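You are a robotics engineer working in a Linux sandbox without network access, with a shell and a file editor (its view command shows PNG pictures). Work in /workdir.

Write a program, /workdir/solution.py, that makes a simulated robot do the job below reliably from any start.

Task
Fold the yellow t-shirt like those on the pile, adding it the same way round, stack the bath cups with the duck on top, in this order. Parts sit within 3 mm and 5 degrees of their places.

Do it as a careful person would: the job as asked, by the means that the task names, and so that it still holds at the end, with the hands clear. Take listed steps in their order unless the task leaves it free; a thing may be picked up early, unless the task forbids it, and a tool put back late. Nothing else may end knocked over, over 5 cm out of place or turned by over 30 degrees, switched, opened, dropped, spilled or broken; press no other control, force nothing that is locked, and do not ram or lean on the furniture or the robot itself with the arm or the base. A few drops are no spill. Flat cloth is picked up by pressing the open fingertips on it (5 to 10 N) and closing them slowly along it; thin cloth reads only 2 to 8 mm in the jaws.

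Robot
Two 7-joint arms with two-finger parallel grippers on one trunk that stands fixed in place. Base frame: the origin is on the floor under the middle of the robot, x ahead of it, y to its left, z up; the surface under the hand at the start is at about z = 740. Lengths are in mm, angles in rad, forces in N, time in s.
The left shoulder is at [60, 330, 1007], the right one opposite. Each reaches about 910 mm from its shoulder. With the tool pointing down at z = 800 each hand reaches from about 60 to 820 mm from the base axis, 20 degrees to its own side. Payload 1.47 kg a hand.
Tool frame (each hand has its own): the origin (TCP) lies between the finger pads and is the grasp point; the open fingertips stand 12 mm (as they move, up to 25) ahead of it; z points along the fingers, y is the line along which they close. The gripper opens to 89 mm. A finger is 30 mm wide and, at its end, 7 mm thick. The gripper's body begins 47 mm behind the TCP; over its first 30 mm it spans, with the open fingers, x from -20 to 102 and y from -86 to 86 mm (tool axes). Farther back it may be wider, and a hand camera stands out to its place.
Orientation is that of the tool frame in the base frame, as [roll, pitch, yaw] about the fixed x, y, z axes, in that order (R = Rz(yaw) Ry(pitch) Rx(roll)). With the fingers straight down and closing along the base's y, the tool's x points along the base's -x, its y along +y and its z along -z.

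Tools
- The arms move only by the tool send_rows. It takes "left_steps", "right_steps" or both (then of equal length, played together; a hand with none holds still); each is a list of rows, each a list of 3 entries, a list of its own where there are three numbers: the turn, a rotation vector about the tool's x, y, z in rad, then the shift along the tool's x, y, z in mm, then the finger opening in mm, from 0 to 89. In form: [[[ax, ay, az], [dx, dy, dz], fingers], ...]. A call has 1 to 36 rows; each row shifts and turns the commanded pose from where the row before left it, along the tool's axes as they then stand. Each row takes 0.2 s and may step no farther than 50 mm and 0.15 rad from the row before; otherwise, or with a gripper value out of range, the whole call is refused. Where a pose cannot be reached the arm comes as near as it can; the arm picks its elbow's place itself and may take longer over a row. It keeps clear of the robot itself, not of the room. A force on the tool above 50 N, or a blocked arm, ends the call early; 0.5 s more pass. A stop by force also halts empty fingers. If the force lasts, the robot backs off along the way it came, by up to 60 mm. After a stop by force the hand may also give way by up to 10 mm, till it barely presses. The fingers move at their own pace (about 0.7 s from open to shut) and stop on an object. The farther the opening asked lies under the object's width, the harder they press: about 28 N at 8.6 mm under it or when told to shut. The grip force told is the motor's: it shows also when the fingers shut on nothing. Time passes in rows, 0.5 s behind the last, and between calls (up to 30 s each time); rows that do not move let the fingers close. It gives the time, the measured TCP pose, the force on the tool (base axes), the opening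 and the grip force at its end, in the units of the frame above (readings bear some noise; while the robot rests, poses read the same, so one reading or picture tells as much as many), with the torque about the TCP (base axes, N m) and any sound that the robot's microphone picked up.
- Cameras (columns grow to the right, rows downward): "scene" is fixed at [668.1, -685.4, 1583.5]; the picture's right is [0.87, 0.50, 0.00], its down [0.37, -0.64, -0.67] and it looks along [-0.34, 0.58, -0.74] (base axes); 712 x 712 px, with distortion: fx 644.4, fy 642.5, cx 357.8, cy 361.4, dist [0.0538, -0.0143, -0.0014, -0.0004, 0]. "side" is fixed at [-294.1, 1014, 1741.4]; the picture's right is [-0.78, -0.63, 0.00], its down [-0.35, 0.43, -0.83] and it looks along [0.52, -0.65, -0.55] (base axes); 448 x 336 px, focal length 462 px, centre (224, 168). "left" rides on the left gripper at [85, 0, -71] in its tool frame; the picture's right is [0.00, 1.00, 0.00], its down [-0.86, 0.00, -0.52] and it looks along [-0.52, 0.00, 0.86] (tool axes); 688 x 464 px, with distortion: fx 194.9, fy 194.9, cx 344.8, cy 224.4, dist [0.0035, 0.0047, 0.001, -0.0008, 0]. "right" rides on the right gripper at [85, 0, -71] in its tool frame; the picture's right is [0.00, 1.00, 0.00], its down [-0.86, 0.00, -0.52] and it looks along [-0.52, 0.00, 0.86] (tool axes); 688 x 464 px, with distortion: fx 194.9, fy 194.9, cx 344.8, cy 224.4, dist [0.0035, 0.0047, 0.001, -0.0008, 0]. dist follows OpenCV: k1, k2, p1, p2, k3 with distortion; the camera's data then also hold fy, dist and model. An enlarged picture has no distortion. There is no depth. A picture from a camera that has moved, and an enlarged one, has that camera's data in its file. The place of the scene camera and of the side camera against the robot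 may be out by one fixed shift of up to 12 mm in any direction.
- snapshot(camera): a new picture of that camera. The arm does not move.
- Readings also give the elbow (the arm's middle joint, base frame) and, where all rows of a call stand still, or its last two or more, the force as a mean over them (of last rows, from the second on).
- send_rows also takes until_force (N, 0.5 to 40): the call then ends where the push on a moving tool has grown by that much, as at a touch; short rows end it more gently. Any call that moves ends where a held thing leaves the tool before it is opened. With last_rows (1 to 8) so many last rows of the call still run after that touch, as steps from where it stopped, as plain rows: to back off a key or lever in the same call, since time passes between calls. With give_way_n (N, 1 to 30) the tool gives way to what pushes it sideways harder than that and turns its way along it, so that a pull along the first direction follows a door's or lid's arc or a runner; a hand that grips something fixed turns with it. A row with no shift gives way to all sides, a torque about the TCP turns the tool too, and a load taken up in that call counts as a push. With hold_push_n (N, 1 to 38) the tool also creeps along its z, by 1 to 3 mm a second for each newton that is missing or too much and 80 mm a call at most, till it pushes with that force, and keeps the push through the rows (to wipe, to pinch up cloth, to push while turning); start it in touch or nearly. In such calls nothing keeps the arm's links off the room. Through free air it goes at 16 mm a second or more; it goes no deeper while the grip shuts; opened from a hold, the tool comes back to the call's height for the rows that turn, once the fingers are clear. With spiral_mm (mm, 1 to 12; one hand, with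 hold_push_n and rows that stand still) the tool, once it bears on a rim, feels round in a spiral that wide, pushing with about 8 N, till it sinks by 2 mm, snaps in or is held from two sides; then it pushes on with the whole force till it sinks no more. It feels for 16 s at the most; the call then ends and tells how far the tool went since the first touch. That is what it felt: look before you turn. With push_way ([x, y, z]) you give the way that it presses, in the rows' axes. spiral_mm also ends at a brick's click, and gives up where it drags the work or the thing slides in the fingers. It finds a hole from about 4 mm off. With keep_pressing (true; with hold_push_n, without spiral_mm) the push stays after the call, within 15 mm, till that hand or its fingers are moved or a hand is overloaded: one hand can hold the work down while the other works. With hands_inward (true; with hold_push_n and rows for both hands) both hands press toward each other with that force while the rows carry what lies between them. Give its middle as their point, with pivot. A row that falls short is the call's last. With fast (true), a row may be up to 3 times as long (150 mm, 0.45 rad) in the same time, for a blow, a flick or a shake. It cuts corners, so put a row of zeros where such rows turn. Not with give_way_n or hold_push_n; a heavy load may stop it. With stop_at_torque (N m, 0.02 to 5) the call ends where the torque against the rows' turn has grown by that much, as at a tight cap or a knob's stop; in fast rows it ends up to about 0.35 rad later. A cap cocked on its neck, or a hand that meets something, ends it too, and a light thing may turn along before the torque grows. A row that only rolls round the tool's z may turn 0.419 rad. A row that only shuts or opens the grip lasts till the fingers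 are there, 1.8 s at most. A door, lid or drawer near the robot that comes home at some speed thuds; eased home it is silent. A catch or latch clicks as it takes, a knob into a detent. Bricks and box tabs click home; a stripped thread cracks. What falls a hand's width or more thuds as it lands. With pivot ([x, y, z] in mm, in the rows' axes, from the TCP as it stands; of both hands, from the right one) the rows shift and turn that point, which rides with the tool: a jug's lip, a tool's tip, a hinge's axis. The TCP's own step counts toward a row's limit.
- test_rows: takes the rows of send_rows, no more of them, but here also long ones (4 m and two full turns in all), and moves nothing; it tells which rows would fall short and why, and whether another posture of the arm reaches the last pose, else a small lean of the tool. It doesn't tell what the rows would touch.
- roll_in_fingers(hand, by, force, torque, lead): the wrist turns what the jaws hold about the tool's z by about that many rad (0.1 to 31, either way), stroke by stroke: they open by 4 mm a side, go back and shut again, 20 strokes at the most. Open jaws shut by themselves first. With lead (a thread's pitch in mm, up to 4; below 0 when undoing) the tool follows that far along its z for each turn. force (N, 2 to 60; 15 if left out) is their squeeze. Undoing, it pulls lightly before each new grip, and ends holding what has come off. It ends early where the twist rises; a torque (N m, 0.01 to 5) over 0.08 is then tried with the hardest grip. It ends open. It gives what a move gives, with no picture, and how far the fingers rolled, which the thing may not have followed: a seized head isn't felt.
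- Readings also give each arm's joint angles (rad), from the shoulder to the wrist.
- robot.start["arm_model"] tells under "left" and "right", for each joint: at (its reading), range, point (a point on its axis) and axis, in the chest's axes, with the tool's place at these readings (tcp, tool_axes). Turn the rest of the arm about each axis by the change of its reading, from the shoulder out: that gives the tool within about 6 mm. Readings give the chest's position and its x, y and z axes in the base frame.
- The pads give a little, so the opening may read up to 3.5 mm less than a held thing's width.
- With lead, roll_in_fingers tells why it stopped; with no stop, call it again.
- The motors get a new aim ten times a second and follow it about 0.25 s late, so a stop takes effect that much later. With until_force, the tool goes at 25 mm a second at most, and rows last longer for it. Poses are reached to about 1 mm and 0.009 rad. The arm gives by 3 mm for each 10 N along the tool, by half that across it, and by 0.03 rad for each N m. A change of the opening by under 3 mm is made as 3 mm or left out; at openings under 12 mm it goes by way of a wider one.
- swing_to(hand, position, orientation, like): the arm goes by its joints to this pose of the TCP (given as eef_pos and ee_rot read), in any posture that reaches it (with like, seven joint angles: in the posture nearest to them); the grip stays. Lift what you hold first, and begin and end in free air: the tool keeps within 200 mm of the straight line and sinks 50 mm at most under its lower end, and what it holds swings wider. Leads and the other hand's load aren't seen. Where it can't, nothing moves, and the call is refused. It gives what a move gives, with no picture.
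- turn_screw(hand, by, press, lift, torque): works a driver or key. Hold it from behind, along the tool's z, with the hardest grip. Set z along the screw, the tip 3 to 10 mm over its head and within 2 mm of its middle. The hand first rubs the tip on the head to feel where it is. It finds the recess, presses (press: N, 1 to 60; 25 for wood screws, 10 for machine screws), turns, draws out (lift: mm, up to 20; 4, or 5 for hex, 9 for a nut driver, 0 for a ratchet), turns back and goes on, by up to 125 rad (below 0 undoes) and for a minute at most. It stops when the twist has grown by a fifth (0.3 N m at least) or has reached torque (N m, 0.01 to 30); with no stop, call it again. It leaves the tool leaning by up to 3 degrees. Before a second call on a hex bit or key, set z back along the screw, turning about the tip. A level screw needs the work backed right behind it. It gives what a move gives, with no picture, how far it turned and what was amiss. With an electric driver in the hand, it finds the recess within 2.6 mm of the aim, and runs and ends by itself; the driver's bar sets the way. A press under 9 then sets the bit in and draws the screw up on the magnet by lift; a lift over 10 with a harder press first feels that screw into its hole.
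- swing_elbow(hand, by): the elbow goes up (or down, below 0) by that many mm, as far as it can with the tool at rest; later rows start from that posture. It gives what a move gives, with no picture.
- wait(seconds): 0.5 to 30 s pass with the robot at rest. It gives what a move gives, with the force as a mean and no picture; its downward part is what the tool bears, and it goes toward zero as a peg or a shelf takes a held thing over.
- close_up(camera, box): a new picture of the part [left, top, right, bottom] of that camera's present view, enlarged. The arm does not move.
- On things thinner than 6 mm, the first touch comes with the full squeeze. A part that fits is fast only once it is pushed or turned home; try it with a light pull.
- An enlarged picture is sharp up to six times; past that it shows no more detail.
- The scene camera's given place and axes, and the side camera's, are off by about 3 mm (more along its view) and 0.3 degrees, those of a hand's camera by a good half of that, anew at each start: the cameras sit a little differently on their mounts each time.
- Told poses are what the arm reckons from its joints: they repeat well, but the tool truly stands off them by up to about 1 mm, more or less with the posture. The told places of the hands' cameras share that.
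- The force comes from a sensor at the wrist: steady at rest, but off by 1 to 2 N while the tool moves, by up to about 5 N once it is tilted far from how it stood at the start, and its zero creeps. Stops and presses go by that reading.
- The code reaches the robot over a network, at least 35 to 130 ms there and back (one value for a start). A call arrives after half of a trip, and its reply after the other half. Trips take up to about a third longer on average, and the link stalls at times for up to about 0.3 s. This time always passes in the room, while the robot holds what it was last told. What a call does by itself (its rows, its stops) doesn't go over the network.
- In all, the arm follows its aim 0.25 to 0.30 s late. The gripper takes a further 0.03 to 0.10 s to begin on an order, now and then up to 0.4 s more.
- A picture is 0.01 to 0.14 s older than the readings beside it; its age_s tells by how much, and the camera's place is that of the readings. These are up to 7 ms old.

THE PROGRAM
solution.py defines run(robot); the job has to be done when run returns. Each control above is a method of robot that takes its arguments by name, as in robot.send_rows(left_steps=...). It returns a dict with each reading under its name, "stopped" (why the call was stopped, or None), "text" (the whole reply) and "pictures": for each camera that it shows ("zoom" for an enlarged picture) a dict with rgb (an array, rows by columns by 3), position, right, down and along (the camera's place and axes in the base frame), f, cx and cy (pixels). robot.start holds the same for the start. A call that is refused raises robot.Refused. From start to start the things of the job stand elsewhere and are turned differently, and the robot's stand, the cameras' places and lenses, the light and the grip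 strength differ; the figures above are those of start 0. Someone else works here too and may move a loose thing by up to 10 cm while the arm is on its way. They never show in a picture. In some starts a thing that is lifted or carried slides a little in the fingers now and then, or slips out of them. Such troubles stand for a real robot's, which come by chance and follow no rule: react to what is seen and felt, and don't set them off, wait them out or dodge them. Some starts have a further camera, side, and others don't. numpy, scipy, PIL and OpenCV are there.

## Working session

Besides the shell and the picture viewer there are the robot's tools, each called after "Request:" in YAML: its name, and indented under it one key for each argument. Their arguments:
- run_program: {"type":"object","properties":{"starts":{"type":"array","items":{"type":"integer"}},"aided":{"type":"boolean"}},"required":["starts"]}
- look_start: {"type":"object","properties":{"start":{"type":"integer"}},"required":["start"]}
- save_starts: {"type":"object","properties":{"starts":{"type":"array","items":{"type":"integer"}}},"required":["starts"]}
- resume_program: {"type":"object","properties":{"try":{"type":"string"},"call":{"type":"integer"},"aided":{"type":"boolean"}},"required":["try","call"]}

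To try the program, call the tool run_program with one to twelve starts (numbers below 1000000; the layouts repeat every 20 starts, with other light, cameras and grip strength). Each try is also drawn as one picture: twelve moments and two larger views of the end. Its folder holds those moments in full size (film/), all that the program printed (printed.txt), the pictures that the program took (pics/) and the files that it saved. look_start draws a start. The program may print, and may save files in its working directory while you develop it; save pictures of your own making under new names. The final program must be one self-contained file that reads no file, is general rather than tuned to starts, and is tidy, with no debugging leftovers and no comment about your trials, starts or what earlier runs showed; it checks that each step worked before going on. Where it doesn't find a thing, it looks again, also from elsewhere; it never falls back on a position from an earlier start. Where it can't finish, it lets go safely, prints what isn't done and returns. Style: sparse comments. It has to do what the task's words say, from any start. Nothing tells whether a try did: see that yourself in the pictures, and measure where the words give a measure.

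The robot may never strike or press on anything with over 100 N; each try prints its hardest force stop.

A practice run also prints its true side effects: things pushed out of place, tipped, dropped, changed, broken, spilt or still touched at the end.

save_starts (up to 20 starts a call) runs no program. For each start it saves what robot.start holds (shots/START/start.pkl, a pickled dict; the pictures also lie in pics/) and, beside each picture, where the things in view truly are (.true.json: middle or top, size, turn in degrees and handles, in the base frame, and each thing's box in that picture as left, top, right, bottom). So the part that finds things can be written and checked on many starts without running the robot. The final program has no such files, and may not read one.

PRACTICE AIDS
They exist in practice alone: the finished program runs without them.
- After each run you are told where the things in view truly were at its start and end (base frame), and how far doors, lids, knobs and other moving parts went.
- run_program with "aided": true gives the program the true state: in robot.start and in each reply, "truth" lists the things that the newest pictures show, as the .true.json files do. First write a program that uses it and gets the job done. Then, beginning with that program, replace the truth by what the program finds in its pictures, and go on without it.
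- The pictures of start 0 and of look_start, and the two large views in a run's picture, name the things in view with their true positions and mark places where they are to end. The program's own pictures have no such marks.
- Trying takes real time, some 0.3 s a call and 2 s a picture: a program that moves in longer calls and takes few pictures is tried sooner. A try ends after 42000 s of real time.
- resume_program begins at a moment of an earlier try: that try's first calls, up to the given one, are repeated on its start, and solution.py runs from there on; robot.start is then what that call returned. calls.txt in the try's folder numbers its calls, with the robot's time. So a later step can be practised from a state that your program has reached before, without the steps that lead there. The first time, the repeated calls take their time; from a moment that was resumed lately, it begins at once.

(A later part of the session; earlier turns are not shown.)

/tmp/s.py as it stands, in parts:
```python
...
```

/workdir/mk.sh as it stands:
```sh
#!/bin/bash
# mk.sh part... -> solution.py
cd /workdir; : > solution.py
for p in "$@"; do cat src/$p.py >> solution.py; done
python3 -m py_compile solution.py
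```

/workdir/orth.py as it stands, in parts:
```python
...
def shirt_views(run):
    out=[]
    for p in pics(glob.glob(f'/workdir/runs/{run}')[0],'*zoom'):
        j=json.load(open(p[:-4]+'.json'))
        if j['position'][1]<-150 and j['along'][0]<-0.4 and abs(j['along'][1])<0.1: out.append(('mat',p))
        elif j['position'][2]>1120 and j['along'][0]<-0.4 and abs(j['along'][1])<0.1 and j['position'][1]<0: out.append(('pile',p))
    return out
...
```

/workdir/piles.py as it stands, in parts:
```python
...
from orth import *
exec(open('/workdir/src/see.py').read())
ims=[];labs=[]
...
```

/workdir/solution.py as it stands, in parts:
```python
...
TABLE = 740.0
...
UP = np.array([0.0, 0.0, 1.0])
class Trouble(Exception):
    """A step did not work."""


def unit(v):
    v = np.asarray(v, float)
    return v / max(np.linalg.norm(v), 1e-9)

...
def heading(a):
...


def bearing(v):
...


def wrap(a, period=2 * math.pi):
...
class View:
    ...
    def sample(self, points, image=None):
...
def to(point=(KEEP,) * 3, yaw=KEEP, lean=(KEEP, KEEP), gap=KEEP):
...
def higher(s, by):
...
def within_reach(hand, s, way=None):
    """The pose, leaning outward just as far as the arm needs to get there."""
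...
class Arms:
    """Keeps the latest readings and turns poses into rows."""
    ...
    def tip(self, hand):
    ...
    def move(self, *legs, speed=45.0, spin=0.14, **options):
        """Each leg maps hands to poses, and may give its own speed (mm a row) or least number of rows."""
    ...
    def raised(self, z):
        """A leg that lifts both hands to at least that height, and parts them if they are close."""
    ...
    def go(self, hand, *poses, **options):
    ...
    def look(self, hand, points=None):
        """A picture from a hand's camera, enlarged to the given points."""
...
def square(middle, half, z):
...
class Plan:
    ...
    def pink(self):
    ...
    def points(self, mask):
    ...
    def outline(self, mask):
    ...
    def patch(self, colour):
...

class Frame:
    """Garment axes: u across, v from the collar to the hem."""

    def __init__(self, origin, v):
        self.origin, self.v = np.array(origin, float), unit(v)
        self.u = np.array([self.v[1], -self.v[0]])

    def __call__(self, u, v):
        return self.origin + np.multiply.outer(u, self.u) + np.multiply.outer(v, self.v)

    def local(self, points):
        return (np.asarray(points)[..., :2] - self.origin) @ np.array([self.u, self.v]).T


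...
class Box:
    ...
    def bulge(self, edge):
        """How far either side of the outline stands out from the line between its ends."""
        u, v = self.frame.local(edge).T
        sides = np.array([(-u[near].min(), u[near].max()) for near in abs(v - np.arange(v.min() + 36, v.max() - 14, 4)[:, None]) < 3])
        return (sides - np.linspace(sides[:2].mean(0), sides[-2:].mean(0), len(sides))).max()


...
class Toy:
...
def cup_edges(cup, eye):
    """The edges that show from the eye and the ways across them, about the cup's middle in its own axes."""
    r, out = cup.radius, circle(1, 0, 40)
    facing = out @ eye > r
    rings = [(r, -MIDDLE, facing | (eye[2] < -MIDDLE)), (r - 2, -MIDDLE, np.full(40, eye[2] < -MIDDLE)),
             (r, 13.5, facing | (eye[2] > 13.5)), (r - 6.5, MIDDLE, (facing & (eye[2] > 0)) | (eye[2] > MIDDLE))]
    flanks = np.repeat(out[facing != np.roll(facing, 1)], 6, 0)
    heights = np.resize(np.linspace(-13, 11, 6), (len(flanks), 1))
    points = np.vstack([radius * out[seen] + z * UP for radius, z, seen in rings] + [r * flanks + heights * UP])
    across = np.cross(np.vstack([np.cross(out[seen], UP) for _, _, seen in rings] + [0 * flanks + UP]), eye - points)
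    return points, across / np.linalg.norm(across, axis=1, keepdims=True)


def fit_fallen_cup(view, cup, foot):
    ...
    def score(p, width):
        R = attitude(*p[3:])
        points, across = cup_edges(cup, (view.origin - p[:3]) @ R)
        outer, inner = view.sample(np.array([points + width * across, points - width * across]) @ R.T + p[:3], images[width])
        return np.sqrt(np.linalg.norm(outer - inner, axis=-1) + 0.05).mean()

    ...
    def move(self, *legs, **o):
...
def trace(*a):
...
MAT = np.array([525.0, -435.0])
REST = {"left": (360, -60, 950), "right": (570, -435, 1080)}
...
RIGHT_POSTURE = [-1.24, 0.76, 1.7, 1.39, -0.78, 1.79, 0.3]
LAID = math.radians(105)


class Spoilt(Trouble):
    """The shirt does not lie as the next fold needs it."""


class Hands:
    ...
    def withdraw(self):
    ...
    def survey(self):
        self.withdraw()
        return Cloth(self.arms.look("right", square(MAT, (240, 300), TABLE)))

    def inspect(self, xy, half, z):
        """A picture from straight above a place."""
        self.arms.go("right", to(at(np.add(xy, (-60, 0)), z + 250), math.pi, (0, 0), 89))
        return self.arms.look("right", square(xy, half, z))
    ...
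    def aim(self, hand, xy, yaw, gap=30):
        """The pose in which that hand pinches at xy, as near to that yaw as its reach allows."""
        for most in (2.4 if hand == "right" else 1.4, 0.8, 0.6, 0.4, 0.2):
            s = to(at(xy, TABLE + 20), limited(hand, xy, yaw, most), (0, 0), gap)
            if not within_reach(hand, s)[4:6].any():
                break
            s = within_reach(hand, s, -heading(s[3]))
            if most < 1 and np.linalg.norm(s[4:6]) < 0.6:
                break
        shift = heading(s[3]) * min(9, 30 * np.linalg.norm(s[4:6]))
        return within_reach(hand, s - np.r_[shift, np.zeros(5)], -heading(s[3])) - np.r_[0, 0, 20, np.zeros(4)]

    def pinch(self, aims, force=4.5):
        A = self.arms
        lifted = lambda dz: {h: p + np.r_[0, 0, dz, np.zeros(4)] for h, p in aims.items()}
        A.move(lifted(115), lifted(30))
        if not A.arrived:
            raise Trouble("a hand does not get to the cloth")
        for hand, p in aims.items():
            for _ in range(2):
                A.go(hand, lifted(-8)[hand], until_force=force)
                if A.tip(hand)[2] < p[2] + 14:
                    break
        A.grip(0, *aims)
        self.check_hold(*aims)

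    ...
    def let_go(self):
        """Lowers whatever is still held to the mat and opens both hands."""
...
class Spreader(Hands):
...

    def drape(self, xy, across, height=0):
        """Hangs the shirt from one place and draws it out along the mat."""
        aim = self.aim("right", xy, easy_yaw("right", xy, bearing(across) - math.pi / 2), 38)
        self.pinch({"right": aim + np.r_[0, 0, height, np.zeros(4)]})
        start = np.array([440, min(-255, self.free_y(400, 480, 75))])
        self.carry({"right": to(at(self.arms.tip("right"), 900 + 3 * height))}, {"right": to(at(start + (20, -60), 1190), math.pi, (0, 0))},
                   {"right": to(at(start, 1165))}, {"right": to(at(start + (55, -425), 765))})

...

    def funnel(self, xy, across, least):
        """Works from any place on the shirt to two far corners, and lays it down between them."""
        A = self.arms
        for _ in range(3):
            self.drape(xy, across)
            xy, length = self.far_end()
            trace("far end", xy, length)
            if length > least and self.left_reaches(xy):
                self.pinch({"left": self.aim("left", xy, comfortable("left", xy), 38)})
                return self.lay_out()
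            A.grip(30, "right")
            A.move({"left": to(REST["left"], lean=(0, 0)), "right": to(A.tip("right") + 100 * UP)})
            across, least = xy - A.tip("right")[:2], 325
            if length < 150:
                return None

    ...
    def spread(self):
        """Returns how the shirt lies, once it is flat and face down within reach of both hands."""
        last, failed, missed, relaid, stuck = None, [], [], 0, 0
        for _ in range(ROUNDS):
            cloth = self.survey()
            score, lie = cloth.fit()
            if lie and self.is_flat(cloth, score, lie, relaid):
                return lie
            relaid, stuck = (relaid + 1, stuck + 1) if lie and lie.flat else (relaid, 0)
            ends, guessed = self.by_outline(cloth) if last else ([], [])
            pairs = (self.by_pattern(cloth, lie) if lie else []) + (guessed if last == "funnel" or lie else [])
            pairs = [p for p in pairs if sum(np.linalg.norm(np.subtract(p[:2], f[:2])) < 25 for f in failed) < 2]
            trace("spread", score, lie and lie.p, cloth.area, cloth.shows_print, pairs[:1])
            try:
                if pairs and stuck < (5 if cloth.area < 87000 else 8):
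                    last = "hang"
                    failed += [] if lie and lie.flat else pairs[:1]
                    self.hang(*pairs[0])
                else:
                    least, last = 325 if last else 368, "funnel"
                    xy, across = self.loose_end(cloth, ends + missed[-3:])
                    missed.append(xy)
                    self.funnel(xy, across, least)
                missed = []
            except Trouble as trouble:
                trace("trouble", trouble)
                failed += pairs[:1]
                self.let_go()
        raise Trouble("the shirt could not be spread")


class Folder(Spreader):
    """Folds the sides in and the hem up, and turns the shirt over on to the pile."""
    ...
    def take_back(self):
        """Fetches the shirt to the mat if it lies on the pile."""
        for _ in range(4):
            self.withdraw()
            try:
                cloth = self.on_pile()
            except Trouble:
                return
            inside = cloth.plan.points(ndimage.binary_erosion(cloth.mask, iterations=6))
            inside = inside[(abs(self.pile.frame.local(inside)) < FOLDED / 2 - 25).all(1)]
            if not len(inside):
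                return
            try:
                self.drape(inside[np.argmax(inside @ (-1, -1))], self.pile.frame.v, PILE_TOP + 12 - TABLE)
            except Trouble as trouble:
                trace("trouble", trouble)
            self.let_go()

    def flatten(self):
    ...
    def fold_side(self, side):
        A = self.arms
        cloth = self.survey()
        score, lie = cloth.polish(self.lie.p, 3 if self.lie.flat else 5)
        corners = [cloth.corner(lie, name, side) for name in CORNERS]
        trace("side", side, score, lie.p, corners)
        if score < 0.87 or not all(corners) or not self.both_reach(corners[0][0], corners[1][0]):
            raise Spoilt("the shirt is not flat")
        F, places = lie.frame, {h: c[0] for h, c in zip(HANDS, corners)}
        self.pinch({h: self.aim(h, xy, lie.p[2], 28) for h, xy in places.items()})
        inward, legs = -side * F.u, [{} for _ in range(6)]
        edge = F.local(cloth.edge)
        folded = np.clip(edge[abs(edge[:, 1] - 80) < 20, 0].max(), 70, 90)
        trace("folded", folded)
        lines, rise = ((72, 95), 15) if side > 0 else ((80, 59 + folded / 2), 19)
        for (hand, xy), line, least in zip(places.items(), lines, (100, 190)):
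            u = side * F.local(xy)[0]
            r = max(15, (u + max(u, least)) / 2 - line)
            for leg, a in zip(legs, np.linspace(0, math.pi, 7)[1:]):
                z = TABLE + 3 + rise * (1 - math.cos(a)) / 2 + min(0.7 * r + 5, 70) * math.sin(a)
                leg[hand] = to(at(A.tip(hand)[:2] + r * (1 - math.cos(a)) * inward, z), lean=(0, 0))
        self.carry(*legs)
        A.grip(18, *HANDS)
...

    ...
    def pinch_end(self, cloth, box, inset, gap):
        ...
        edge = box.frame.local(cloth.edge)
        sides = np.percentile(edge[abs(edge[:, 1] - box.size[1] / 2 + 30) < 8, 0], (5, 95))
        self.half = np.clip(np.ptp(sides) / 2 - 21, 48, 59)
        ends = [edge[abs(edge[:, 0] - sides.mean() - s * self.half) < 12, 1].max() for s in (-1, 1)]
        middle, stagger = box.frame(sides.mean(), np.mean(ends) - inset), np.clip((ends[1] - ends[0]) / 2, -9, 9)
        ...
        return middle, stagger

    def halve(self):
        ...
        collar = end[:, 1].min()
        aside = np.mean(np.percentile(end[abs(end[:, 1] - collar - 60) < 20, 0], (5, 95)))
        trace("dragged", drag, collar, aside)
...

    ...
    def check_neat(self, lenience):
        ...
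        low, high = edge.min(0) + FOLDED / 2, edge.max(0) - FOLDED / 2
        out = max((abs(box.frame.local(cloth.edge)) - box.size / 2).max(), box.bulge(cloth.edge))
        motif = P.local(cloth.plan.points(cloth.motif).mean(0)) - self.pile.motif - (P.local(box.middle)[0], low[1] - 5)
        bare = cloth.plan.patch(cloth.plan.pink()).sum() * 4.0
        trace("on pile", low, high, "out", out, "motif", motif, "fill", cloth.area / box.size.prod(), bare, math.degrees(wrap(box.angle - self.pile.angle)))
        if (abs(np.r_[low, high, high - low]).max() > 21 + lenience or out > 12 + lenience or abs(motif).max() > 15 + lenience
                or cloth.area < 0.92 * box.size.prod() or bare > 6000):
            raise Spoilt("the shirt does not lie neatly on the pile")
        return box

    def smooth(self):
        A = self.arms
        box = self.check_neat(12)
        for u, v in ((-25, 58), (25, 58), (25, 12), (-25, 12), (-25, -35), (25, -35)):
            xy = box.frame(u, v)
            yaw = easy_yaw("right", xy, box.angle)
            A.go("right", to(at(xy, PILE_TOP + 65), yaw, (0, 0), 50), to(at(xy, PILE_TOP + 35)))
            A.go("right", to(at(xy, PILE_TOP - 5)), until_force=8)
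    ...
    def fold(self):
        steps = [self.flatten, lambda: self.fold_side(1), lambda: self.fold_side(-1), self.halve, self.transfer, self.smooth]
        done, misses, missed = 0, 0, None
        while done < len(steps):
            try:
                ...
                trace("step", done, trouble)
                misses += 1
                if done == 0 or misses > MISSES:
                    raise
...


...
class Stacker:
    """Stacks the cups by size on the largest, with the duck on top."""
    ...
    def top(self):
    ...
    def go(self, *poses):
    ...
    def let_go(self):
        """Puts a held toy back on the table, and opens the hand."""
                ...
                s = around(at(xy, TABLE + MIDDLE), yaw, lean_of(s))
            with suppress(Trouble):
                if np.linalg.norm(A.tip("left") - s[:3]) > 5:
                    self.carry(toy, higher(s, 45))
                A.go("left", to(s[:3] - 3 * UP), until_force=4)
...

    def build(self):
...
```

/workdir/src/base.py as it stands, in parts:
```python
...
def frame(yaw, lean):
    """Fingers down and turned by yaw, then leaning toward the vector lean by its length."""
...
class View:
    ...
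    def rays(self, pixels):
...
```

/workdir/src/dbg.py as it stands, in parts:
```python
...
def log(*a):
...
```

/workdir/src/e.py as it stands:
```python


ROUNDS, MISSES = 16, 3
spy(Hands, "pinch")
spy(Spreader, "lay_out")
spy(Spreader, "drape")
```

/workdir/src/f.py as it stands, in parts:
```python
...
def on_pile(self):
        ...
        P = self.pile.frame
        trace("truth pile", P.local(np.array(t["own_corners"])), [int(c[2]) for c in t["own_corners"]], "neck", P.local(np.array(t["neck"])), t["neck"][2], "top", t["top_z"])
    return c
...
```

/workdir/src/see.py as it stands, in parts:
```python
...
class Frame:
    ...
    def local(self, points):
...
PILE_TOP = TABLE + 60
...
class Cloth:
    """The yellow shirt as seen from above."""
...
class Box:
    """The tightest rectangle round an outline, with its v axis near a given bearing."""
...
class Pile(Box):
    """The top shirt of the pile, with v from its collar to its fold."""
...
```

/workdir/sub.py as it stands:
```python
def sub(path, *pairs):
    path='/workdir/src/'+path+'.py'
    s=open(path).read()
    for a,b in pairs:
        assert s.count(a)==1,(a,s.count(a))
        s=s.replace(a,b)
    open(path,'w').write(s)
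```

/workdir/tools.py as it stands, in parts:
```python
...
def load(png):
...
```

View /workdir/v/a.jpg

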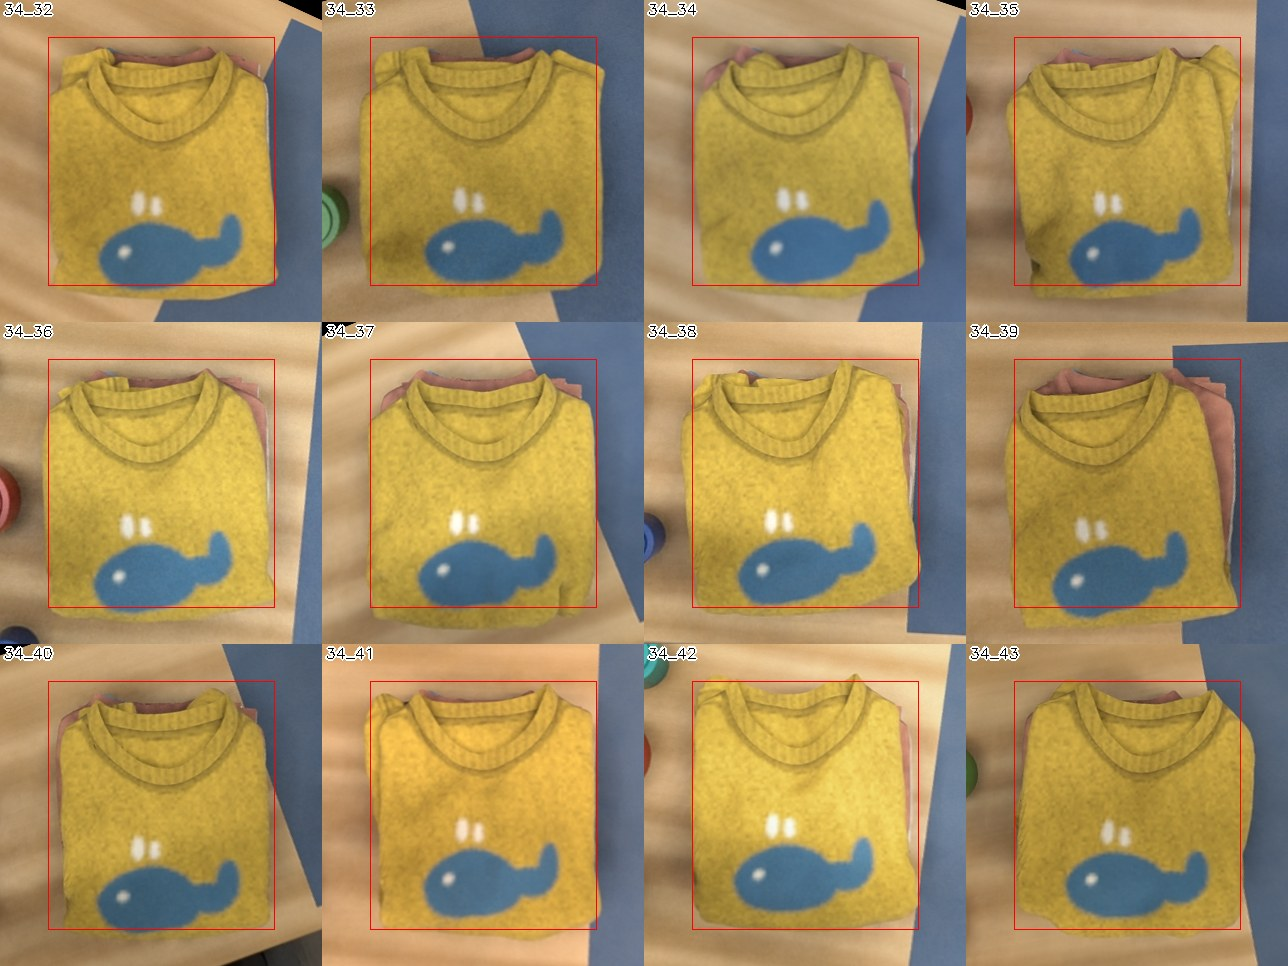

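```bash
cd /workdir && python3 - <<'E'
from sub import sub
sub('see', ('''    def match(self, lie):''','''    def collar(self, F):
        """Where the top of the dark seam round the collar lies, in the axes of a folded shirt."""
        green = np.log(self.plan.g + 4)
        dark = (cv2.GaussianBlur(green, (0, 0), 2.5) - green) * ndimage.binary_erosion(self.mask, iterations=4)
        t = np.linspace(-1.2, 1.2, 40)
        tries = np.array([(u, v) for u in range(-45, 46, 2) for v in range(-110, -50, 2)], float)
        seams = (F(tries[:, :1] + 55 * np.sin(t), tries[:, 1:] + 49 * np.cos(t)) - self.plan.low) / self.plan.step
        return tries[np.argmax(ndimage.map_coordinates(np.clip(dark, -0.1, 0.1), seams.T[::-1], order=1).mean(0))]

    def match(self, lie):'''))
E
cat > /tmp/c.py <<'E'
import sys; sys.path.insert(0,'/workdir')
from orth import *
import re
exec(open('/workdir/src/see.py').read())
for d in sorted(glob.glob('/workdir/runs/034_*')):
    d=os.path.basename(d)
    vs=[p for k,p in shirt_views(d)]
    for p in vs[::-1]:
        j=json.load(open(p[:-4]+'.json'))
        try: pile=Pile(load(p))
        except Trouble: continue
        if abs(j['position'][1]-pile.middle[1])<15: break
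    m=pile.middle
    out=[]
    for p in vs[-2:]:
        c=Cloth(load(p),PILE_TOP+10,(m-200,m+200))
        box=Box(c.edge,pile.angle,8)
        k=c.collar(box.frame)
        out.append((k, pile.frame.local(box.frame(*k)).round()))
    t=[l for l in open('/workdir/runs/%s/log.txt'%d) if 'truth pile' in l][-1]
    print(d,out,t[t.index('neck'):].strip())
E
python3 /tmp/c.py
```

```text
034_start32 [(array([ -5., -76.]), array([ -2., -65.])), (array([ -3., -76.]), array([  1., -66.]))] neck [-2.12, -65] 816 top 832
034_start33 [(array([ -3., -74.]), array([  5., -66.])), (array([  3., -72.]), array([ 10., -62.]))] neck [3.79, -66] 807 top 833
034_start34 [(array([  7., -78.]), array([ 13., -68.])), (array([  3., -80.]), array([ 11., -69.]))] neck [7.78, -68] 820 top 832
034_start35 [(array([  9., -74.]), array([ 16., -64.])), (array([  5., -74.]), array([ 11., -63.]))] neck [15, -65] 815 top 832
034_start36 [(array([  3., -74.]), array([ 11., -63.])), (array([  3., -76.]), array([ 12., -66.]))] neck [12, -65] 819 top 829
034_start37 [(array([  1., -78.]), array([  1., -65.])), (array([ -3., -82.]), array([  0., -66.]))] neck [2.08, -63] 808 top 836
034_start38 [(array([ 13., -74.]), array([ 16., -68.])), (array([ -3., -72.]), array([ 11., -66.]))] neck [13, -68] 809 top 830
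034_start39 [(array([ 15., -80.]), array([ 29., -63.])), (array([ 11., -80.]), array([ 27., -62.]))] neck [22, -63] 808 top 829
034_start40 [(array([  1., -72.]), array([ -1., -65.])), (array([ -3., -74.]), array([ -2., -65.]))] neck [2.04, -63] 820 top 832
034_start41 [(array([ -3., -82.]), array([  2., -75.])), (array([ -5., -84.]), array([ -1., -77.]))] neck [-1.15, -73] 802 top 834
034_start42 [(array([ -1., -80.]), array([  9., -79.])), (array([ -9., -76.]), array([ -1., -76.]))] neck [3.14, -78] 805 top 831
034_start43 [(array([ -7., -80.]), array([-12., -73.])), (array([ -5., -84.]), array([-16., -77.]))] neck [-14, -70] 805 top 828
```

```bash
cd /workdir && for d in runs/03[34]*; do echo -n "$(basename $d) "; grep -o "^\[[0-9]*|[0-9.]*\]" $d/log.txt | tail -1 | tr '\n' ' '; echo -n "$(tail -1 $d/calls.txt) rounds $(grep -c '# spread' $d/log.txt) steps: "; grep "# step" $d/log.txt | cut -c10-45 | tr '\n' ';'; echo; done
```

```text
033_start20 [5903|639.8] 430 854.4 s send_rows rounds 9 steps: 5 the shirt does not lie neatly on t;
033_start21 [4091|352.3] 282 557.9 s send_rows rounds 7 steps: 
033_start22 [6165|652.6] 430 869.0 s send_rows rounds 9 steps: 5 the shirt does not lie neatly on t;
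033_start23 [4198|380.7] 332 710.8 s send_rows rounds 7 steps: 
033_start24 [2507|236.7] 248 463.9 s send_rows rounds 3 steps: 
033_start25 [2580|249.5] 241 457.6 s send_rows rounds 4 steps: 
033_start26 [4418|390.6] 306 602.5 s send_rows rounds 8 steps: 
033_start27 [7459|979.3] 577 1208.0 s send_rows rounds 12 steps: 5 the shirt does not lie neatly on t;5 the shirt does not lie neatly on t;
033_start28 [3285|288.3] 269 511.2 s send_rows rounds 5 steps: 
033_start29 [9862|1405.2] 780 1613.2 s send_rows rounds 18 steps: 5 the shirt does not lie neatly on t;5 the shirt does not lie neatly on t;5 the shirt does not lie neatly on t;
033_start30 [5998|688.7] 470 971.3 s send_rows rounds 11 steps: 5 the shirt does not lie neatly on t;
033_start31 [2684|254.6] 234 467.5 s send_rows rounds 4 steps: 
034_start32 [3622|334.4] 273 534.5 s send_rows rounds 6 steps: 
034_start33 [6829|677.3] 432 877.0 s send_rows rounds 11 steps: 5 the shirt does not lie neatly on t;
034_start34 [9300|1068.6] 594 1271.7 s send_rows rounds 15 steps: 5 the shirt does not lie neatly on t;5 the shirt does not lie neatly on t;
034_start35 [3857|316.5] 271 535.8 s send_rows rounds 5 steps: 
034_start36 [2538|238.2] 238 456.9 s send_rows rounds 3 steps: 
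034_start37 [3535|314.9] 264 519.5 s send_rows rounds 6 steps: 
034_start38 [4202|452.1] 283 560.6 s send_rows rounds 5 steps: 
034_start39 [3204|304.8] 267 506.7 s send_rows rounds 5 steps: 
034_start40 [4789|441.9] 335 668.4 s send_rows rounds 7 steps: 3 a fold has gone wrong;
034_start41 [4685|413.0] 289 627.8 s send_rows rounds 7 steps: 
034_start42 [7535|787.5] 489 1015.2 s send_rows rounds 14 steps: 5 the shirt does not lie neatly on t;
034_start43 [2743|247.5] 235 463.9 s send_rows rounds 4 steps: 
```

```bash
cd /workdir && python3 - <<'E'
from sub import sub
sub('base', ('''    """A step did not work."""
''','''    """A step did not work."""


class Spoilt(Trouble):
    """The shirt does not lie as the next fold needs it."""
'''))
sub('see', ('''class Frame:
    """Garment axes''','''def across(outline, v, half):
    """The u of an outline's points that lie near v."""
    near = outline[abs(outline[:, 1] - v) < half, 0]
    if not len(near):
        raise Spoilt("the shirt's outline is not as expected")
    return near


class Frame:
    """Garment axes'''),
('''        u, v = self.frame.local(edge).T
        sides = np.array([(-u[near].min(), u[near].max()) for near in abs(v - np.arange(v.min() + 36, v.max() - 14, 4)[:, None]) < 3])
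''','''        edge = self.frame.local(edge)
        cuts = [across(edge, v, 3) for v in np.arange(edge[:, 1].min() + 36, edge[:, 1].max() - 14, 4)]
        sides = np.array([(-u.min(), u.max()) for u in cuts])
'''))
sub('toysee', ('''    across = np.cross(np.vstack([np.cross(out[seen], UP) for _, _, seen in rings] + [0 * flanks + UP]), eye - points)
    return points, across / np.linalg.norm(across, axis=1, keepdims=True)''','''    normals = np.cross(np.vstack([np.cross(out[seen], UP) for _, _, seen in rings] + [0 * flanks + UP]), eye - points)
    return points, normals / np.linalg.norm(normals, axis=1, keepdims=True)'''),
('''        points, across = cup_edges(cup, (view.origin - p[:3]) @ R)
        outer, inner = view.sample(np.array([points + width * across, points - width * across]) @ R.T + p[:3], images[width])''',
'''        points, normals = cup_edges(cup, (view.origin - p[:3]) @ R)
        outer, inner = view.sample(np.array([points + width * normals, points - width * normals]) @ R.T + p[:3], images[width])'''))
sub('shirt',
('''LAID = math.radians(105)


class Spoilt(Trouble):
    """The shirt does not lie as the next fold needs it."""
''','''LAID = math.radians(105)
SHIRT_SECONDS = 2700
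'''),
('''        self.withdraw()
        return Cloth(self.arms.look("right", square(MAT, (240, 300), TABLE)))
''','''        self.withdraw()
        with suppress(Trouble):
            return Cloth(self.arms.look("right", square(MAT, (240, 300), TABLE)))
        self.arms.go("right", to((440, -520, 1130)))
        return Cloth(self.arms.look("right"))
'''),
('''        return within_reach(hand, s - np.r_[shift, np.zeros(5)], -heading(s[3])) - np.r_[0, 0, 20, np.zeros(4)]''',
 '''        return higher(within_reach(hand, s - np.r_[shift, np.zeros(5)], -heading(s[3])), -20)'''),
('''        lifted = lambda dz: {h: p + np.r_[0, 0, dz, np.zeros(4)] for h, p in aims.items()}
        A.move(lifted(115), lifted(30))
''','''        A.move(*({h: higher(p, by) for h, p in aims.items()} for by in (115, 30)))
'''),
('A.go(hand, lifted(-8)[hand], until_force=force)','A.go(hand, higher(p, -8), until_force=force)'),
('''self.pinch({"right": aim + np.r_[0, 0, height, np.zeros(4)]})''','''self.pinch({"right": higher(aim, height)})'''),
('def drape(self, xy, across, height=0):','def drape(self, xy, way, height=0):'),
('bearing(across) - math.pi / 2), 38)','bearing(way) - math.pi / 2), 38)'),
('def funnel(self, xy, across, least):','def funnel(self, xy, way, least):'),
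('self.drape(xy, across)','self.drape(xy, way)'),
('across, least = xy - A.tip("right")[:2], 325','way, least = xy - A.tip("right")[:2], 325'),
('xy, across = self.loose_end','xy, way = self.loose_end'),
('self.funnel(xy, across, least)','self.funnel(xy, way, least)'),
('        for _ in range(ROUNDS):\n','        while self.arms.state["t"] < SHIRT_SECONDS:\n'),
('''            try:
                self.drape(inside[np.argmax(inside @ (-1, -1))], self.pile.frame.v, PILE_TOP + 12 - TABLE)
            except Trouble as trouble:
                trace("trouble", trouble)
''','''            with suppress(Trouble):
                self.drape(inside[np.argmax(inside @ (-1, -1))], self.pile.frame.v, PILE_TOP + 12 - TABLE)
'''),
('''        self.pinch({h: self.aim(h, xy, lie.p[2], 28) for h, xy in places.items()})
        inward, legs = -side * F.u, [{} for _ in range(6)]
        edge = F.local(cloth.edge)
        folded = np.clip(edge[abs(edge[:, 1] - 80) < 20, 0].max(), 70, 90)
''','''        folded = np.clip(across(F.local(cloth.edge), 80, 20).max(), 70, 90)
        self.pinch({h: self.aim(h, xy, lie.p[2], 28) for h, xy in places.items()})
        inward, legs = -side * F.u, [{} for _ in range(6)]
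'''),
('np.percentile(edge[abs(edge[:, 1] - box.size[1] / 2 + 30) < 8, 0], (5, 95))','np.percentile(across(edge, box.size[1] / 2 - 30, 8), (5, 95))'),
('[edge[abs(edge[:, 0] - sides.mean() - s * self.half) < 12, 1].max() for s in (-1, 1)]','[across(edge[:, ::-1], sides.mean() + s * self.half, 12).max() for s in (-1, 1)]'),
('np.percentile(end[abs(end[:, 1] - collar - 60) < 20, 0], (5, 95))','np.percentile(across(end, collar + 60, 20), (5, 95))'),
('''        out = max((abs(box.frame.local(cloth.edge)) - box.size / 2).max(), box.bulge(cloth.edge))
        motif = P.local(cloth.plan.points(cloth.motif).mean(0)) - self.pile.motif - (P.local(box.middle)[0], low[1] - 5)
        bare = cloth.plan.patch(cloth.plan.pink()).sum() * 4.0
        trace("on pile", low, high, "out", out, "motif", motif, "fill", cloth.area / box.size.prod(), bare, math.degrees(wrap(box.angle - self.pile.angle)))
        if (abs(np.r_[low, high, high - low]).max() > 21 + lenience or out > 12 + lenience or abs(motif).max() > 15 + lenience
                or cloth.area < 0.92 * box.size.prod() or bare > 6000):
            raise Spoilt("the shirt does not lie neatly on the pile")
        return box
''','''        bare = cloth.plan.patch(cloth.plan.pink()).sum() * 4.0
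        trace("on pile", low, high, "fill", cloth.area / box.size.prod(), bare, math.degrees(wrap(box.angle - self.pile.angle)))
        if abs(np.r_[low, high, high - low]).max() > 21 + lenience or bare > 6000:
            raise Spoilt("the shirt does not match the pile's edges")
        out = max((abs(box.frame.local(cloth.edge)) - box.size / 2).max(), box.bulge(cloth.edge))
        collar = cloth.collar(P)[0] - P.local(box.middle)[0]
        motif = P.local(cloth.plan.points(cloth.motif).mean(0)) - self.pile.motif - (P.local(box.middle)[0], low[1] - 5)
        trace("on pile", "out", out, "collar", collar, "motif", motif)
        if out > 12 + lenience or cloth.area < 0.92 * box.size.prod():
            raise Spoilt("the shirt is not square")
        if abs(collar) > 19 + lenience or (abs(motif) > np.add((26, 15), lenience)).any():
            raise Spoilt("the collar is not in the middle")
        return box
'''),
('''        done, misses, missed = 0, 0, None
''','''        done, missed = 0, None
'''),
('''                misses += 1
                if done == 0 or misses > MISSES:''','''                if done == 0 or self.arms.state["t"] > SHIRT_SECONDS:'''),
)
s=open('src/e.py').read().replace('ROUNDS, MISSES = 16, 3\n','');open('src/e.py','w').write(s)
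E
cat > src/main.py <<'E'


def stand_clear(arms):
    arms.move(arms.raised(1040))
    arms.move({"left": to((360, 260, 1060), lean=(0, 0)), "right": to(REST["right"], lean=(0, 0))})


def run(robot):
    arms = Arms(robot)
    worker = folder = Folder(arms)
    undone = "the shirt is not folded on the pile and the cups are not stacked"
    try:
        folder.fold()
        arms.go("right", to(REST["right"], math.pi))
        worker, undone = Stacker(arms, folder.pile), "the cups and the duck are not all stacked"
        worker.build()
    except (Trouble, ValueError, robot.Refused) as trouble:
        print("Not done: %s: %s" % (undone, trouble))
        worker.let_go()
    stand_clear(arms)
E
cat > final.py <<'E'
import re, subprocess
head = '"""Folds the yellow t-shirt on to the pile, then stacks the bath cups with the duck on top."""\n'
text = head + "".join(open("/workdir/src/%s.py" % p).read() for p in "base arms see toysee shirt toys main".split())
lines = [l for l in text.split("\n") if not l.strip().startswith("trace(")]
for i, l in enumerate(lines):
    if l.rstrip().endswith(" as trouble:"):
        depth = len(l) - len(l.lstrip())
        j = i + 1
        while lines[j].startswith(" " * (depth + 1)):
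            j += 1
        if not re.search(r"\btrouble\b", "\n".join(lines[i + 1:j])):
            lines[i] = l.replace(" as trouble", "")
open("/workdir/solution.py", "w").write("\n".join(lines))
subprocess.run("python3 -m py_compile solution.py; python3 -m pyflakes solution.py; wc solution.py; grep -n 'trace' solution.py", shell=True, cwd="/workdir")
E
python3 final.py; python3 - <<'E'
import ast,re
s=open('/workdir/solution.py').read()
t=ast.parse(s)
names=set()
for n in ast.walk(t):
    if isinstance(n,(ast.FunctionDef,ast.ClassDef)): names.add(n.name)
for n in t.body:
    if isinstance(n,ast.Assign): names|={x.id for x in n.targets if isinstance(x,ast.Name)}
print([n for n in names if len(re.findall(r'\b%s\b'%n,s))<2])
for f in ast.walk(t):
    if isinstance(f,ast.FunctionDef):
        st={n.id for n in ast.walk(f) if isinstance(n,ast.Name) and isinstance(n.ctx,ast.Store)}|{a.arg for a in f.args.args}
        ld={n.id for n in ast.walk(f) if isinstance(n,ast.Name) and isinstance(n.ctx,ast.Load)}
        if st-ld-{'_','self'}: print(f.name,st-ld-{'_'})
import builtins
glob={n.name for n in t.body if isinstance(n,(ast.FunctionDef,ast.ClassDef))}|{x.id for n in t.body if isinstance(n,ast.Assign) for x in n.targets}|{'math','cv2','np','ndimage','Rotation','suppress'}|set(dir(builtins))
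for f in t.body:
    st={n.id for n in ast.walk(f) if isinstance(n,ast.Name) and isinstance(n.ctx,ast.Store)}|{n.arg for n in ast.walk(f) if isinstance(n,ast.arg)}|{n.name for n in ast.walk(f) if isinstance(n,(ast.FunctionDef,ast.ExceptHandler))}
    ld={n.id for n in ast.walk(f) if isinstance(n,ast.Name) and isinstance(n.ctx,ast.Load)}
    if ld-st-glob: print('undefined',ld-st-glob)
print(max(map(len,s.split('\n'))), sum(len(l)>130 for l in s.split('\n')))
E
```

```text
 1477  8971 70928 solution.py
['on_level', 'run', '__call__']
141 10
python3.13: No module named pyflakes
```

```bash
cd /workdir && grep -n "on_level\|\.rays" *.py src/*.py | grep -v "^solution\|_0[0-9][0-9]\|old" | cut -c1-100; python3 - <<'E'
from sub import sub
sub('base', ('''    def rays(self, pixels):
        n = cv2.undistortPoints(np.asarray(pixels, float).reshape(-1, 1, 2), self.K, self.dist)[:, 0]
        return np.c_[n, np.ones(len(n))] @ self.axes

    def on_level(self, pixels, z):
        d = self.rays(pixels)
        return self.origin + d * ((z - self.origin[2]) / d[:, 2:])

''',''))
E
./mk.sh base arms see toysee dbg shirt toys main slip
```

```text
src/base.py:88:    def on_level(self, pixels, z):
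src/base.py:89:        d = self.rays(pixels)
```

Request:
run_program:
  starts: [45,20,21,22]
  aided: true

```text
start 45: the program ran to its end; ended at 404 s after 214 calls; force stops 0; side effects: none; picture: runs/037_start45/film.png
truly, at the start (base frame, mm): yellow t-shirt middle [424.0, -397.0, 762.0], its own corners (two of the hem, then the upper outer ends) [[397.0, -444.0, 742.0], [367.0, -384.0, 742.0], [395.0, -349.0, 741.0], [491.0, -475.0, 741.0]], the middle of its top edge [417.0, -368.0, 770.0], 28% lying open; orange bath cup middle [377.0, 227.0, 756.0], turned 95.0 degrees; green bath cup middle [631.0, 156.0, 756.0], turned 115.0 degrees; teal bath cup middle [535.0, 222.0, 756.0], turned 95.0 degrees; blue bath cup middle [409.0, 121.0, 756.0], turned 70.0 degrees; purple bath cup middle [738.0, 130.0, 756.0], turned 113.0 degrees; toy duck middle [464.0, 231.0, 760.0], turned -61.0 degrees; red bath cup middle [500.0, 130.0, 756.0], turned 90.0 degrees; folded pink t-shirt middle [608.0, -113.0, 790.0], turned -109.0 degrees; folded cream t-shirt middle [607.0, -129.0, 770.0], turned -108.0 degrees; folded blue t-shirt middle [614.0, -125.0, 750.0], turned -110.0 degrees
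truly, at the end (base frame, mm): yellow t-shirt middle [424.0, -397.0, 762.0], its own corners (two of the hem, then the upper outer ends) [[397.0, -444.0, 742.0], [367.0, -384.0, 742.0], [395.0, -349.0, 741.0], [491.0, -475.0, 741.0]], the middle of its top edge [417.0, -368.0, 770.0], 28% lying open; orange bath cup middle [505.0, 127.0, 786.0], turned 95.0 degrees; green bath cup middle [504.0, 128.0, 816.0], turned 133.0 degrees; teal bath cup middle [504.0, 129.0, 846.0], turned -138.0 degrees; blue bath cup middle [503.0, 129.0, 876.0], turned 164.0 degrees; purple bath cup middle [503.0, 129.0, 906.0], turned 39.0 degrees; toy duck middle [504.0, 136.0, 933.0], turned 51.0 degrees; red bath cup middle [505.0, 126.0, 756.0], turned 87.0 degrees; red square bottle middle [485.0, 525.0, 792.0], turned -87.0 degrees

start 20: the program ran to its end; ended at 527 s after 283 calls; force stops 0; side effects: none; picture: runs/037_start20/film.png
truly, at the start (base frame, mm): yellow t-shirt middle [416.0, -413.0, 762.0], its own corners (two of the hem, then the upper outer ends) [[443.0, -366.0, 742.0], [473.0, -426.0, 742.0], [445.0, -461.0, 741.0], [350.0, -334.0, 741.0]], the middle of its top edge [423.0, -442.0, 770.0], 28% lying open; orange bath cup middle [378.0, 224.0, 756.0], turned 90.0 degrees; green bath cup middle [700.0, 110.0, 756.0], turned 119.0 degrees; teal bath cup middle [620.0, 116.0, 756.0], turned 79.0 degrees; blue bath cup middle [422.0, 141.0, 756.0], turned 116.0 degrees; purple bath cup middle [639.0, 215.0, 756.0], turned 89.0 degrees; toy duck middle [564.0, 225.0, 760.0], turned -34.0 degrees; red bath cup middle [500.0, 130.0, 756.0], turned 90.0 degrees; folded pink t-shirt middle [453.0, -49.0, 790.0], turned -110.0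 degrees; folded cream t-shirt middle [451.0, -65.0, 770.0], turned -108.0 degrees; folded blue t-shirt middle [458.0, -60.0, 750.0], turned -111.0 degrees; red square bottle middle [485.0, 525.0, 792.0], turned -87.0 degrees; blue square bottle middle [575.0, 525.0, 792.0], turned -84.0 degrees
truly, at the end (base frame, mm): yellow t-shirt middle [416.0, -413.0, 762.0], its own corners (two of the hem, then the upper outer ends) [[443.0, -366.0, 742.0], [473.0, -426.0, 742.0], [445.0, -461.0, 741.0], [350.0, -334.0, 741.0]], the middle of its top edge [423.0, -442.0, 770.0], 28% lying open; orange bath cup middle [479.0, 107.0, 786.0], turned 81.0 degrees; green bath cup middle [479.0, 106.0, 816.0], turned 29.0 degrees; teal bath cup middle [479.0, 107.0, 846.0], turned 133.0 degrees; blue bath cup middle [480.0, 108.0, 876.0], turned 118.0 degrees; purple bath cup middle [480.0, 108.0, 906.0], turned -47.0 degrees; toy duck middle [480.0, 108.0, 943.0], turned 35.0 degrees; red bath cup middle [479.0, 108.0, 756.0], turned 113.0 degrees; red square bottle middle [485.0, 525.0, 792.0], turned -87.0 degrees; folded pink t-shirt middle [453.0, -49.0, 790.0], turned -110.0 degrees

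start 21: the program ran to its end; ended at 386 s after 223 calls; force stops 0; side effects: none; picture: runs/037_start21/film.png
truly, at the start (base frame, mm): yellow t-shirt middle [412.0, -392.0, 773.0], its own corners (two of the hem, then the upper outer ends) [[467.0, -362.0, 742.0], [420.0, -375.0, 742.0], [335.0, -342.0, 744.0], [445.0, -494.0, 741.0]], the middle of its top edge [334.0, -435.0, 750.0], 24% lying open; orange bath cup middle [372.0, 194.0, 756.0], turned 104.0 degrees; green bath cup middle [765.0, 19.0, 756.0], turned 73.0 degrees; teal bath cup middle [551.0, 220.0, 756.0], turned 121.0 degrees; blue bath cup middle [417.0, 119.0, 756.0], turned 86.0 degrees; purple bath cup middle [690.0, 151.0, 756.0], turned 95.0 degrees; toy duck middle [459.0, 225.0, 760.0], turned -58.0 degrees; red bath cup middle [500.0, 130.0, 756.0], turned 90.0 degrees; folded pink t-shirt middle [585.0, -51.0, 790.0], turned -88.0 degrees; folded cream t-shirt middle [589.0, -56.0, 770.0], turned -87.0 degrees; folded blue t-shirt middle [594.0, -52.0, 750.0], turned -89.0 degrees
truly, at the end (base frame, mm): yellow t-shirt middle [412.0, -392.0, 773.0], its own corners (two of the hem, then the upper outer ends) [[467.0, -362.0, 742.0], [420.0, -375.0, 742.0], [335.0, -342.0, 744.0], [445.0, -494.0, 741.0]], the middle of its top edge [334.0, -435.0, 750.0], 24% lying open; orange bath cup middle [500.0, 130.0, 786.0], turned 156.0 degrees; green bath cup middle [501.0, 130.0, 816.0], turned 70.0 degrees; teal bath cup middle [501.0, 130.0, 846.0], turned -1.0 degrees; blue bath cup middle [500.0, 131.0, 876.0], turned -168.0 degrees; purple bath cup middle [499.0, 132.0, 906.0], turned 85.0 degrees; toy duck middle [500.0, 131.0, 943.0], turned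 33.0 degrees; red bath cup middle [500.0, 130.0, 756.0], turned 90.0 degrees; red square bottle middle [485.0, 525.0, 792.0], turned -87.0 degrees

start 22: the program ran to its end; ended at 480 s after 259 calls; force stops 0; side effects: none; picture: runs/037_start22/film.png
truly, at the start (base frame, mm): yellow t-shirt middle [416.0, -413.0, 762.0], its own corners (two of the hem, then the upper outer ends) [[443.0, -366.0, 742.0], [473.0, -426.0, 742.0], [445.0, -461.0, 741.0], [350.0, -334.0, 741.0]], the middle of its top edge [423.0, -442.0, 770.0], 28% lying open; orange bath cup middle [366.0, 196.0, 756.0], turned 90.0 degrees; green bath cup middle [710.0, 124.0, 756.0], turned 62.0 degrees; teal bath cup middle [582.0, 116.0, 756.0], turned 69.0 degrees; blue bath cup middle [384.0, 113.0, 756.0], turned 103.0 degrees; purple bath cup middle [748.0, 238.0, 756.0], turned 107.0 degrees; toy duck middle [571.0, 234.0, 760.0], turned -64.0 degrees; folded pink t-shirt middle [483.0, -39.0, 790.0], turned -81.0 degrees; pump spout middle [484.0, 685.0, 751.0], turned 10.0 degrees; red square bottle middle [485.0, 525.0, 792.0], turned -87.0 degrees; folded cream t-shirt middle [488.0, -41.0, 770.0], turned -80.0 degrees; pump spout middle [488.0, 603.0, 751.0], turned 25.0 degrees; pump spout middle [478.0, 768.0, 751.0], turned -15.0 degrees; blue square bottle middle [575.0, 525.0, 792.0], turned -84.0 degrees; folded blue t-shirt middle [492.0, -35.0, 750.0], turned -83.0 degrees; bottle caddy middle [590.0, 710.0, 757.0], turned -90.0 degrees
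truly, at the end (base frame, mm): yellow t-shirt middle [416.0, -413.0, 762.0], its own corners (two of the hem, then the upper outer ends) [[443.0, -366.0, 742.0], [473.0, -426.0, 742.0], [445.0, -461.0, 741.0], [350.0, -334.0, 741.0]], the middle of its top edge [423.0, -442.0, 770.0], 28% lying open; orange bath cup middle [500.0, 129.0, 786.0], turned 20.0 degrees; green bath cup middle [500.0, 130.0, 816.0], turned 70.0 degrees; teal bath cup middle [501.0, 130.0, 846.0], turned -109.0 degrees; blue bath cup middle [501.0, 131.0, 876.0], turned -158.0 degrees; purple bath cup middle [501.0, 130.0, 906.0], turned 53.0 degrees; toy duck middle [501.0, 130.0, 943.0], turned -142.0 degrees; red bath cup middle [500.0, 129.0, 756.0], turned 90.0 degrees; red square bottle middle [485.0, 525.0, 792.0], turned -87.0 degrees; folded pink t-shirt middle [483.0, -39.0, 790.0], turned -81.0 degrees
```

```bash
cd /workdir; grep -v "^   q\|^      \[\|# survey\|heard" runs/037_start45/log.txt | cut -c1-170 | sed 's/ R\[.*STOP/ STOP/' | tail -22; grep -h "straighten" runs/037*/log.txt; grep "# measure\|# off\|trouble" runs/037_start45/log.txt | cut -c1-100 | head -44; python3 - <<'E'
from PIL import Image
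import glob
fs=sorted(glob.glob('runs/037_start45/pics/*zoom.png'))[-6:]
ims=[Image.open(f).convert('RGB') for f in fs]
W=Image.new('RGB',(1350,620))
for i,im in enumerate(ims):
    im.thumbnail((450,310)); W.paste(im,((i%3)*450,(i//3)*310))
W.save('v/a.jpg',quality=88)
E
```

```text
  # off [0.39, -0.79, 0.5]
  # grasp 12 [15, [456, 236, 748, 2.91, -0.0, 0.0, 49]]
  # measure duck False ['453.8', '237.0', '740.0'] 3.74 0.97
  # grasp 12 [13, [454, 237, 748, 3.66, -0.0, -0.0, 50]]
  # measure duck False ['453.8', '235.8', '740.0'] 3.77 0.98
SLIP row 5 of 19 [455. 225. 839.]
[370|346.7] NOT ARRIVED L[455 225 913] y3.37 l0.01 o42.8 f[-0.1 -0.4  0. ] R[ 570 -436 1080] y3.15 l0.01 o88.8 f[-0.1 -0.4  0.4] e-490
  # trouble the left hand did not get there: out of reach
  # grasp 12 [1.59, [478, 181, 748, 2.05, 0.37, -0.71, 49]]
  # lie duck [479, 182, 756] 4.68 0.88 1.95
   TRUE {'centre': [474.0, 182.0, 752.0], 'tilt': 115, 'yaw': 143.0}
  # grasp 12 [-12, [479, 182, 748, 2.68, 0.72, -0.36, 69]]
  # turns 0 -0.08 [508, 285] 3.04
  # grasp 12 [17, [508, 285, 748, 2.92, -0.0, 0.0, 49]]
  # measure duck False ['480.8', '283.5', '740.0'] 1.05 0.87
  # grasp 12 [14, [481, 283, 748, 4.28, -0.0, -0.0, 50]]
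  # measure duck False ['482.0', '285.1', '740.0'] 5.13 0.83
  # measure purple cup False ['501.3', '130.1', '890.1'] 0.0 2.67
  # measure duck True ['457.0', '186.8', '937.2'] -0.35 0.85
  # seat [0.13, -0.23, -2.5] True
  # measure duck False ['501.3', '130.3', '923.1'] -0.33 0.82
  # off [0.0, 0.2, 0.0]
  # straighten [0.81, 0.04, -0.4, 2.67, -2.13, 0.7, 2.71]
  # straighten [0.08, -0.18, -0.16, 2.81, -1.39, -0.49, 0.74]
  # straighten [1.46, -0.6, -1.23, 2.7, -0.19, 0.05, -0.63]
  # straighten [0.64, 0.52, -0.57, 2.88, -0.13, -1.2, 0.29]
  # straighten [0.5, 0.81, -0.39, 2.76, -0.05, -1.38, 0.3]
  # straighten [0.32, 0.45, -0.23, 2.88, -0.05, -1.18, 0.11]
  # straighten [0.16, 0.04, 0.15, 2.67, -2.14, 0.71, 2.71]
  # straighten [0.32, 0.46, -0.23, 2.88, -0.05, -1.18, 0.11]
  # straighten [0.28, 0.04, 0.21, 2.67, 2.13, 0.7, -2.7]
  # straighten [-1.35, 1.3, 1.45, 2.48, 0.73, -0.55, -2.0]
  # measure orange cup False ['375.8', '227.9', '739.2'] 0.0 2.24
  # trouble the orange cup is not in the fingers
  # measure orange cup False ['434.3', '174.9', '739.3'] 0.0 2.43
  # measure red cup False ['498.6', '131.2', '739.5'] 0.0 2.65
  # measure orange cup True ['460.1', '178.4', '791.6'] 0.0 2.31
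  # measure orange cup False ['499.4', '131.6', '769.4'] 0.0 2.32
  # off [0.79, 0.44, -0.08]
  # measure green cup False ['629.0', '156.5', '739.0'] 0.0 2.32
  # trouble the green cup is not in the fingers
  # measure green cup False ['402.8', '44.1', '739.3'] 0.0 2.52
  # measure orange cup False ['500.3', '129.6', '769.6'] 0.0 2.57
  # measure green cup True ['460.5', '182.6', '822.3'] 0.0 2.41
  # measure green cup False ['500.5', '130.6', '799.8'] 0.0 2.53
  # off [0.18, 1.0, 0.13]
  # measure teal cup False ['533.6', '221.3', '739.4'] 0.0 2.42
  # trouble the left hand did not get there: out of reach
  # measure teal cup False ['593.6', '278.3', '739.2'] 0.0 2.32
  # measure green cup False ['500.0', '129.7', '799.8'] 0.0 2.71
  # measure teal cup True ['462.8', '180.0', '853.5'] 0.0 2.44
  # measure teal cup False ['500.0', '130.0', '829.6'] 0.0 2.55
  # off [0.07, 0.25, -0.22]
  # measure blue cup False ['407.3', '121.2', '739.6'] 0.0 2.53
  # trouble the left hand did not get there: out of reach
  # measure blue cup False ['408.9', '121.3', '739.9'] 0.0 2.69
  # measure teal cup False ['499.3', '130.5', '829.6'] 0.0 2.63
  # measure blue cup True ['461.7', '181.7', '882.9'] 0.0 2.52
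  # measure blue cup False ['499.6', '130.8', '860.3'] 0.0 2.66
  # off [0.29, 0.26, 0.63]
  # measure purple cup False ['737.2', '130.3', '739.7'] 0.0 2.54
  # trouble the left hand did not get there: out of reach
  # measure purple cup False ['697.7', '136.7', '739.9'] 0.0 2.45
  # measure blue cup False ['498.9', '131.2', '859.7'] 0.0 2.81
  # measure purple cup True ['460.9', '182.5', '911.6'] -0.0 2.62
  # measure purple cup False ['499.3', '130.4', '890.2'] 0.0 2.61
  # off [0.39, -0.79, 0.5]
  # measure duck False ['453.8', '237.0', '740.0'] 3.74 0.97
  # measure duck False ['453.8', '235.8', '740.0'] 3.77 0.98
  # trouble the left hand did not get there: out of reach
  # measure duck False ['480.8', '283.5', '740.0'] 1.05 0.87
  # measure duck False ['482.0', '285.1', '740.0'] 5.13 0.83
  # measure purple cup False ['501.3', '130.1', '890.1'] 0.0 2.67
  # measure duck True ['457.0', '186.8', '937.2'] -0.35 0.85
  # measure duck False ['501.3', '130.3', '923.1'] -0.33 0.82
  # off [0.0, 0.2, 0.0]
```

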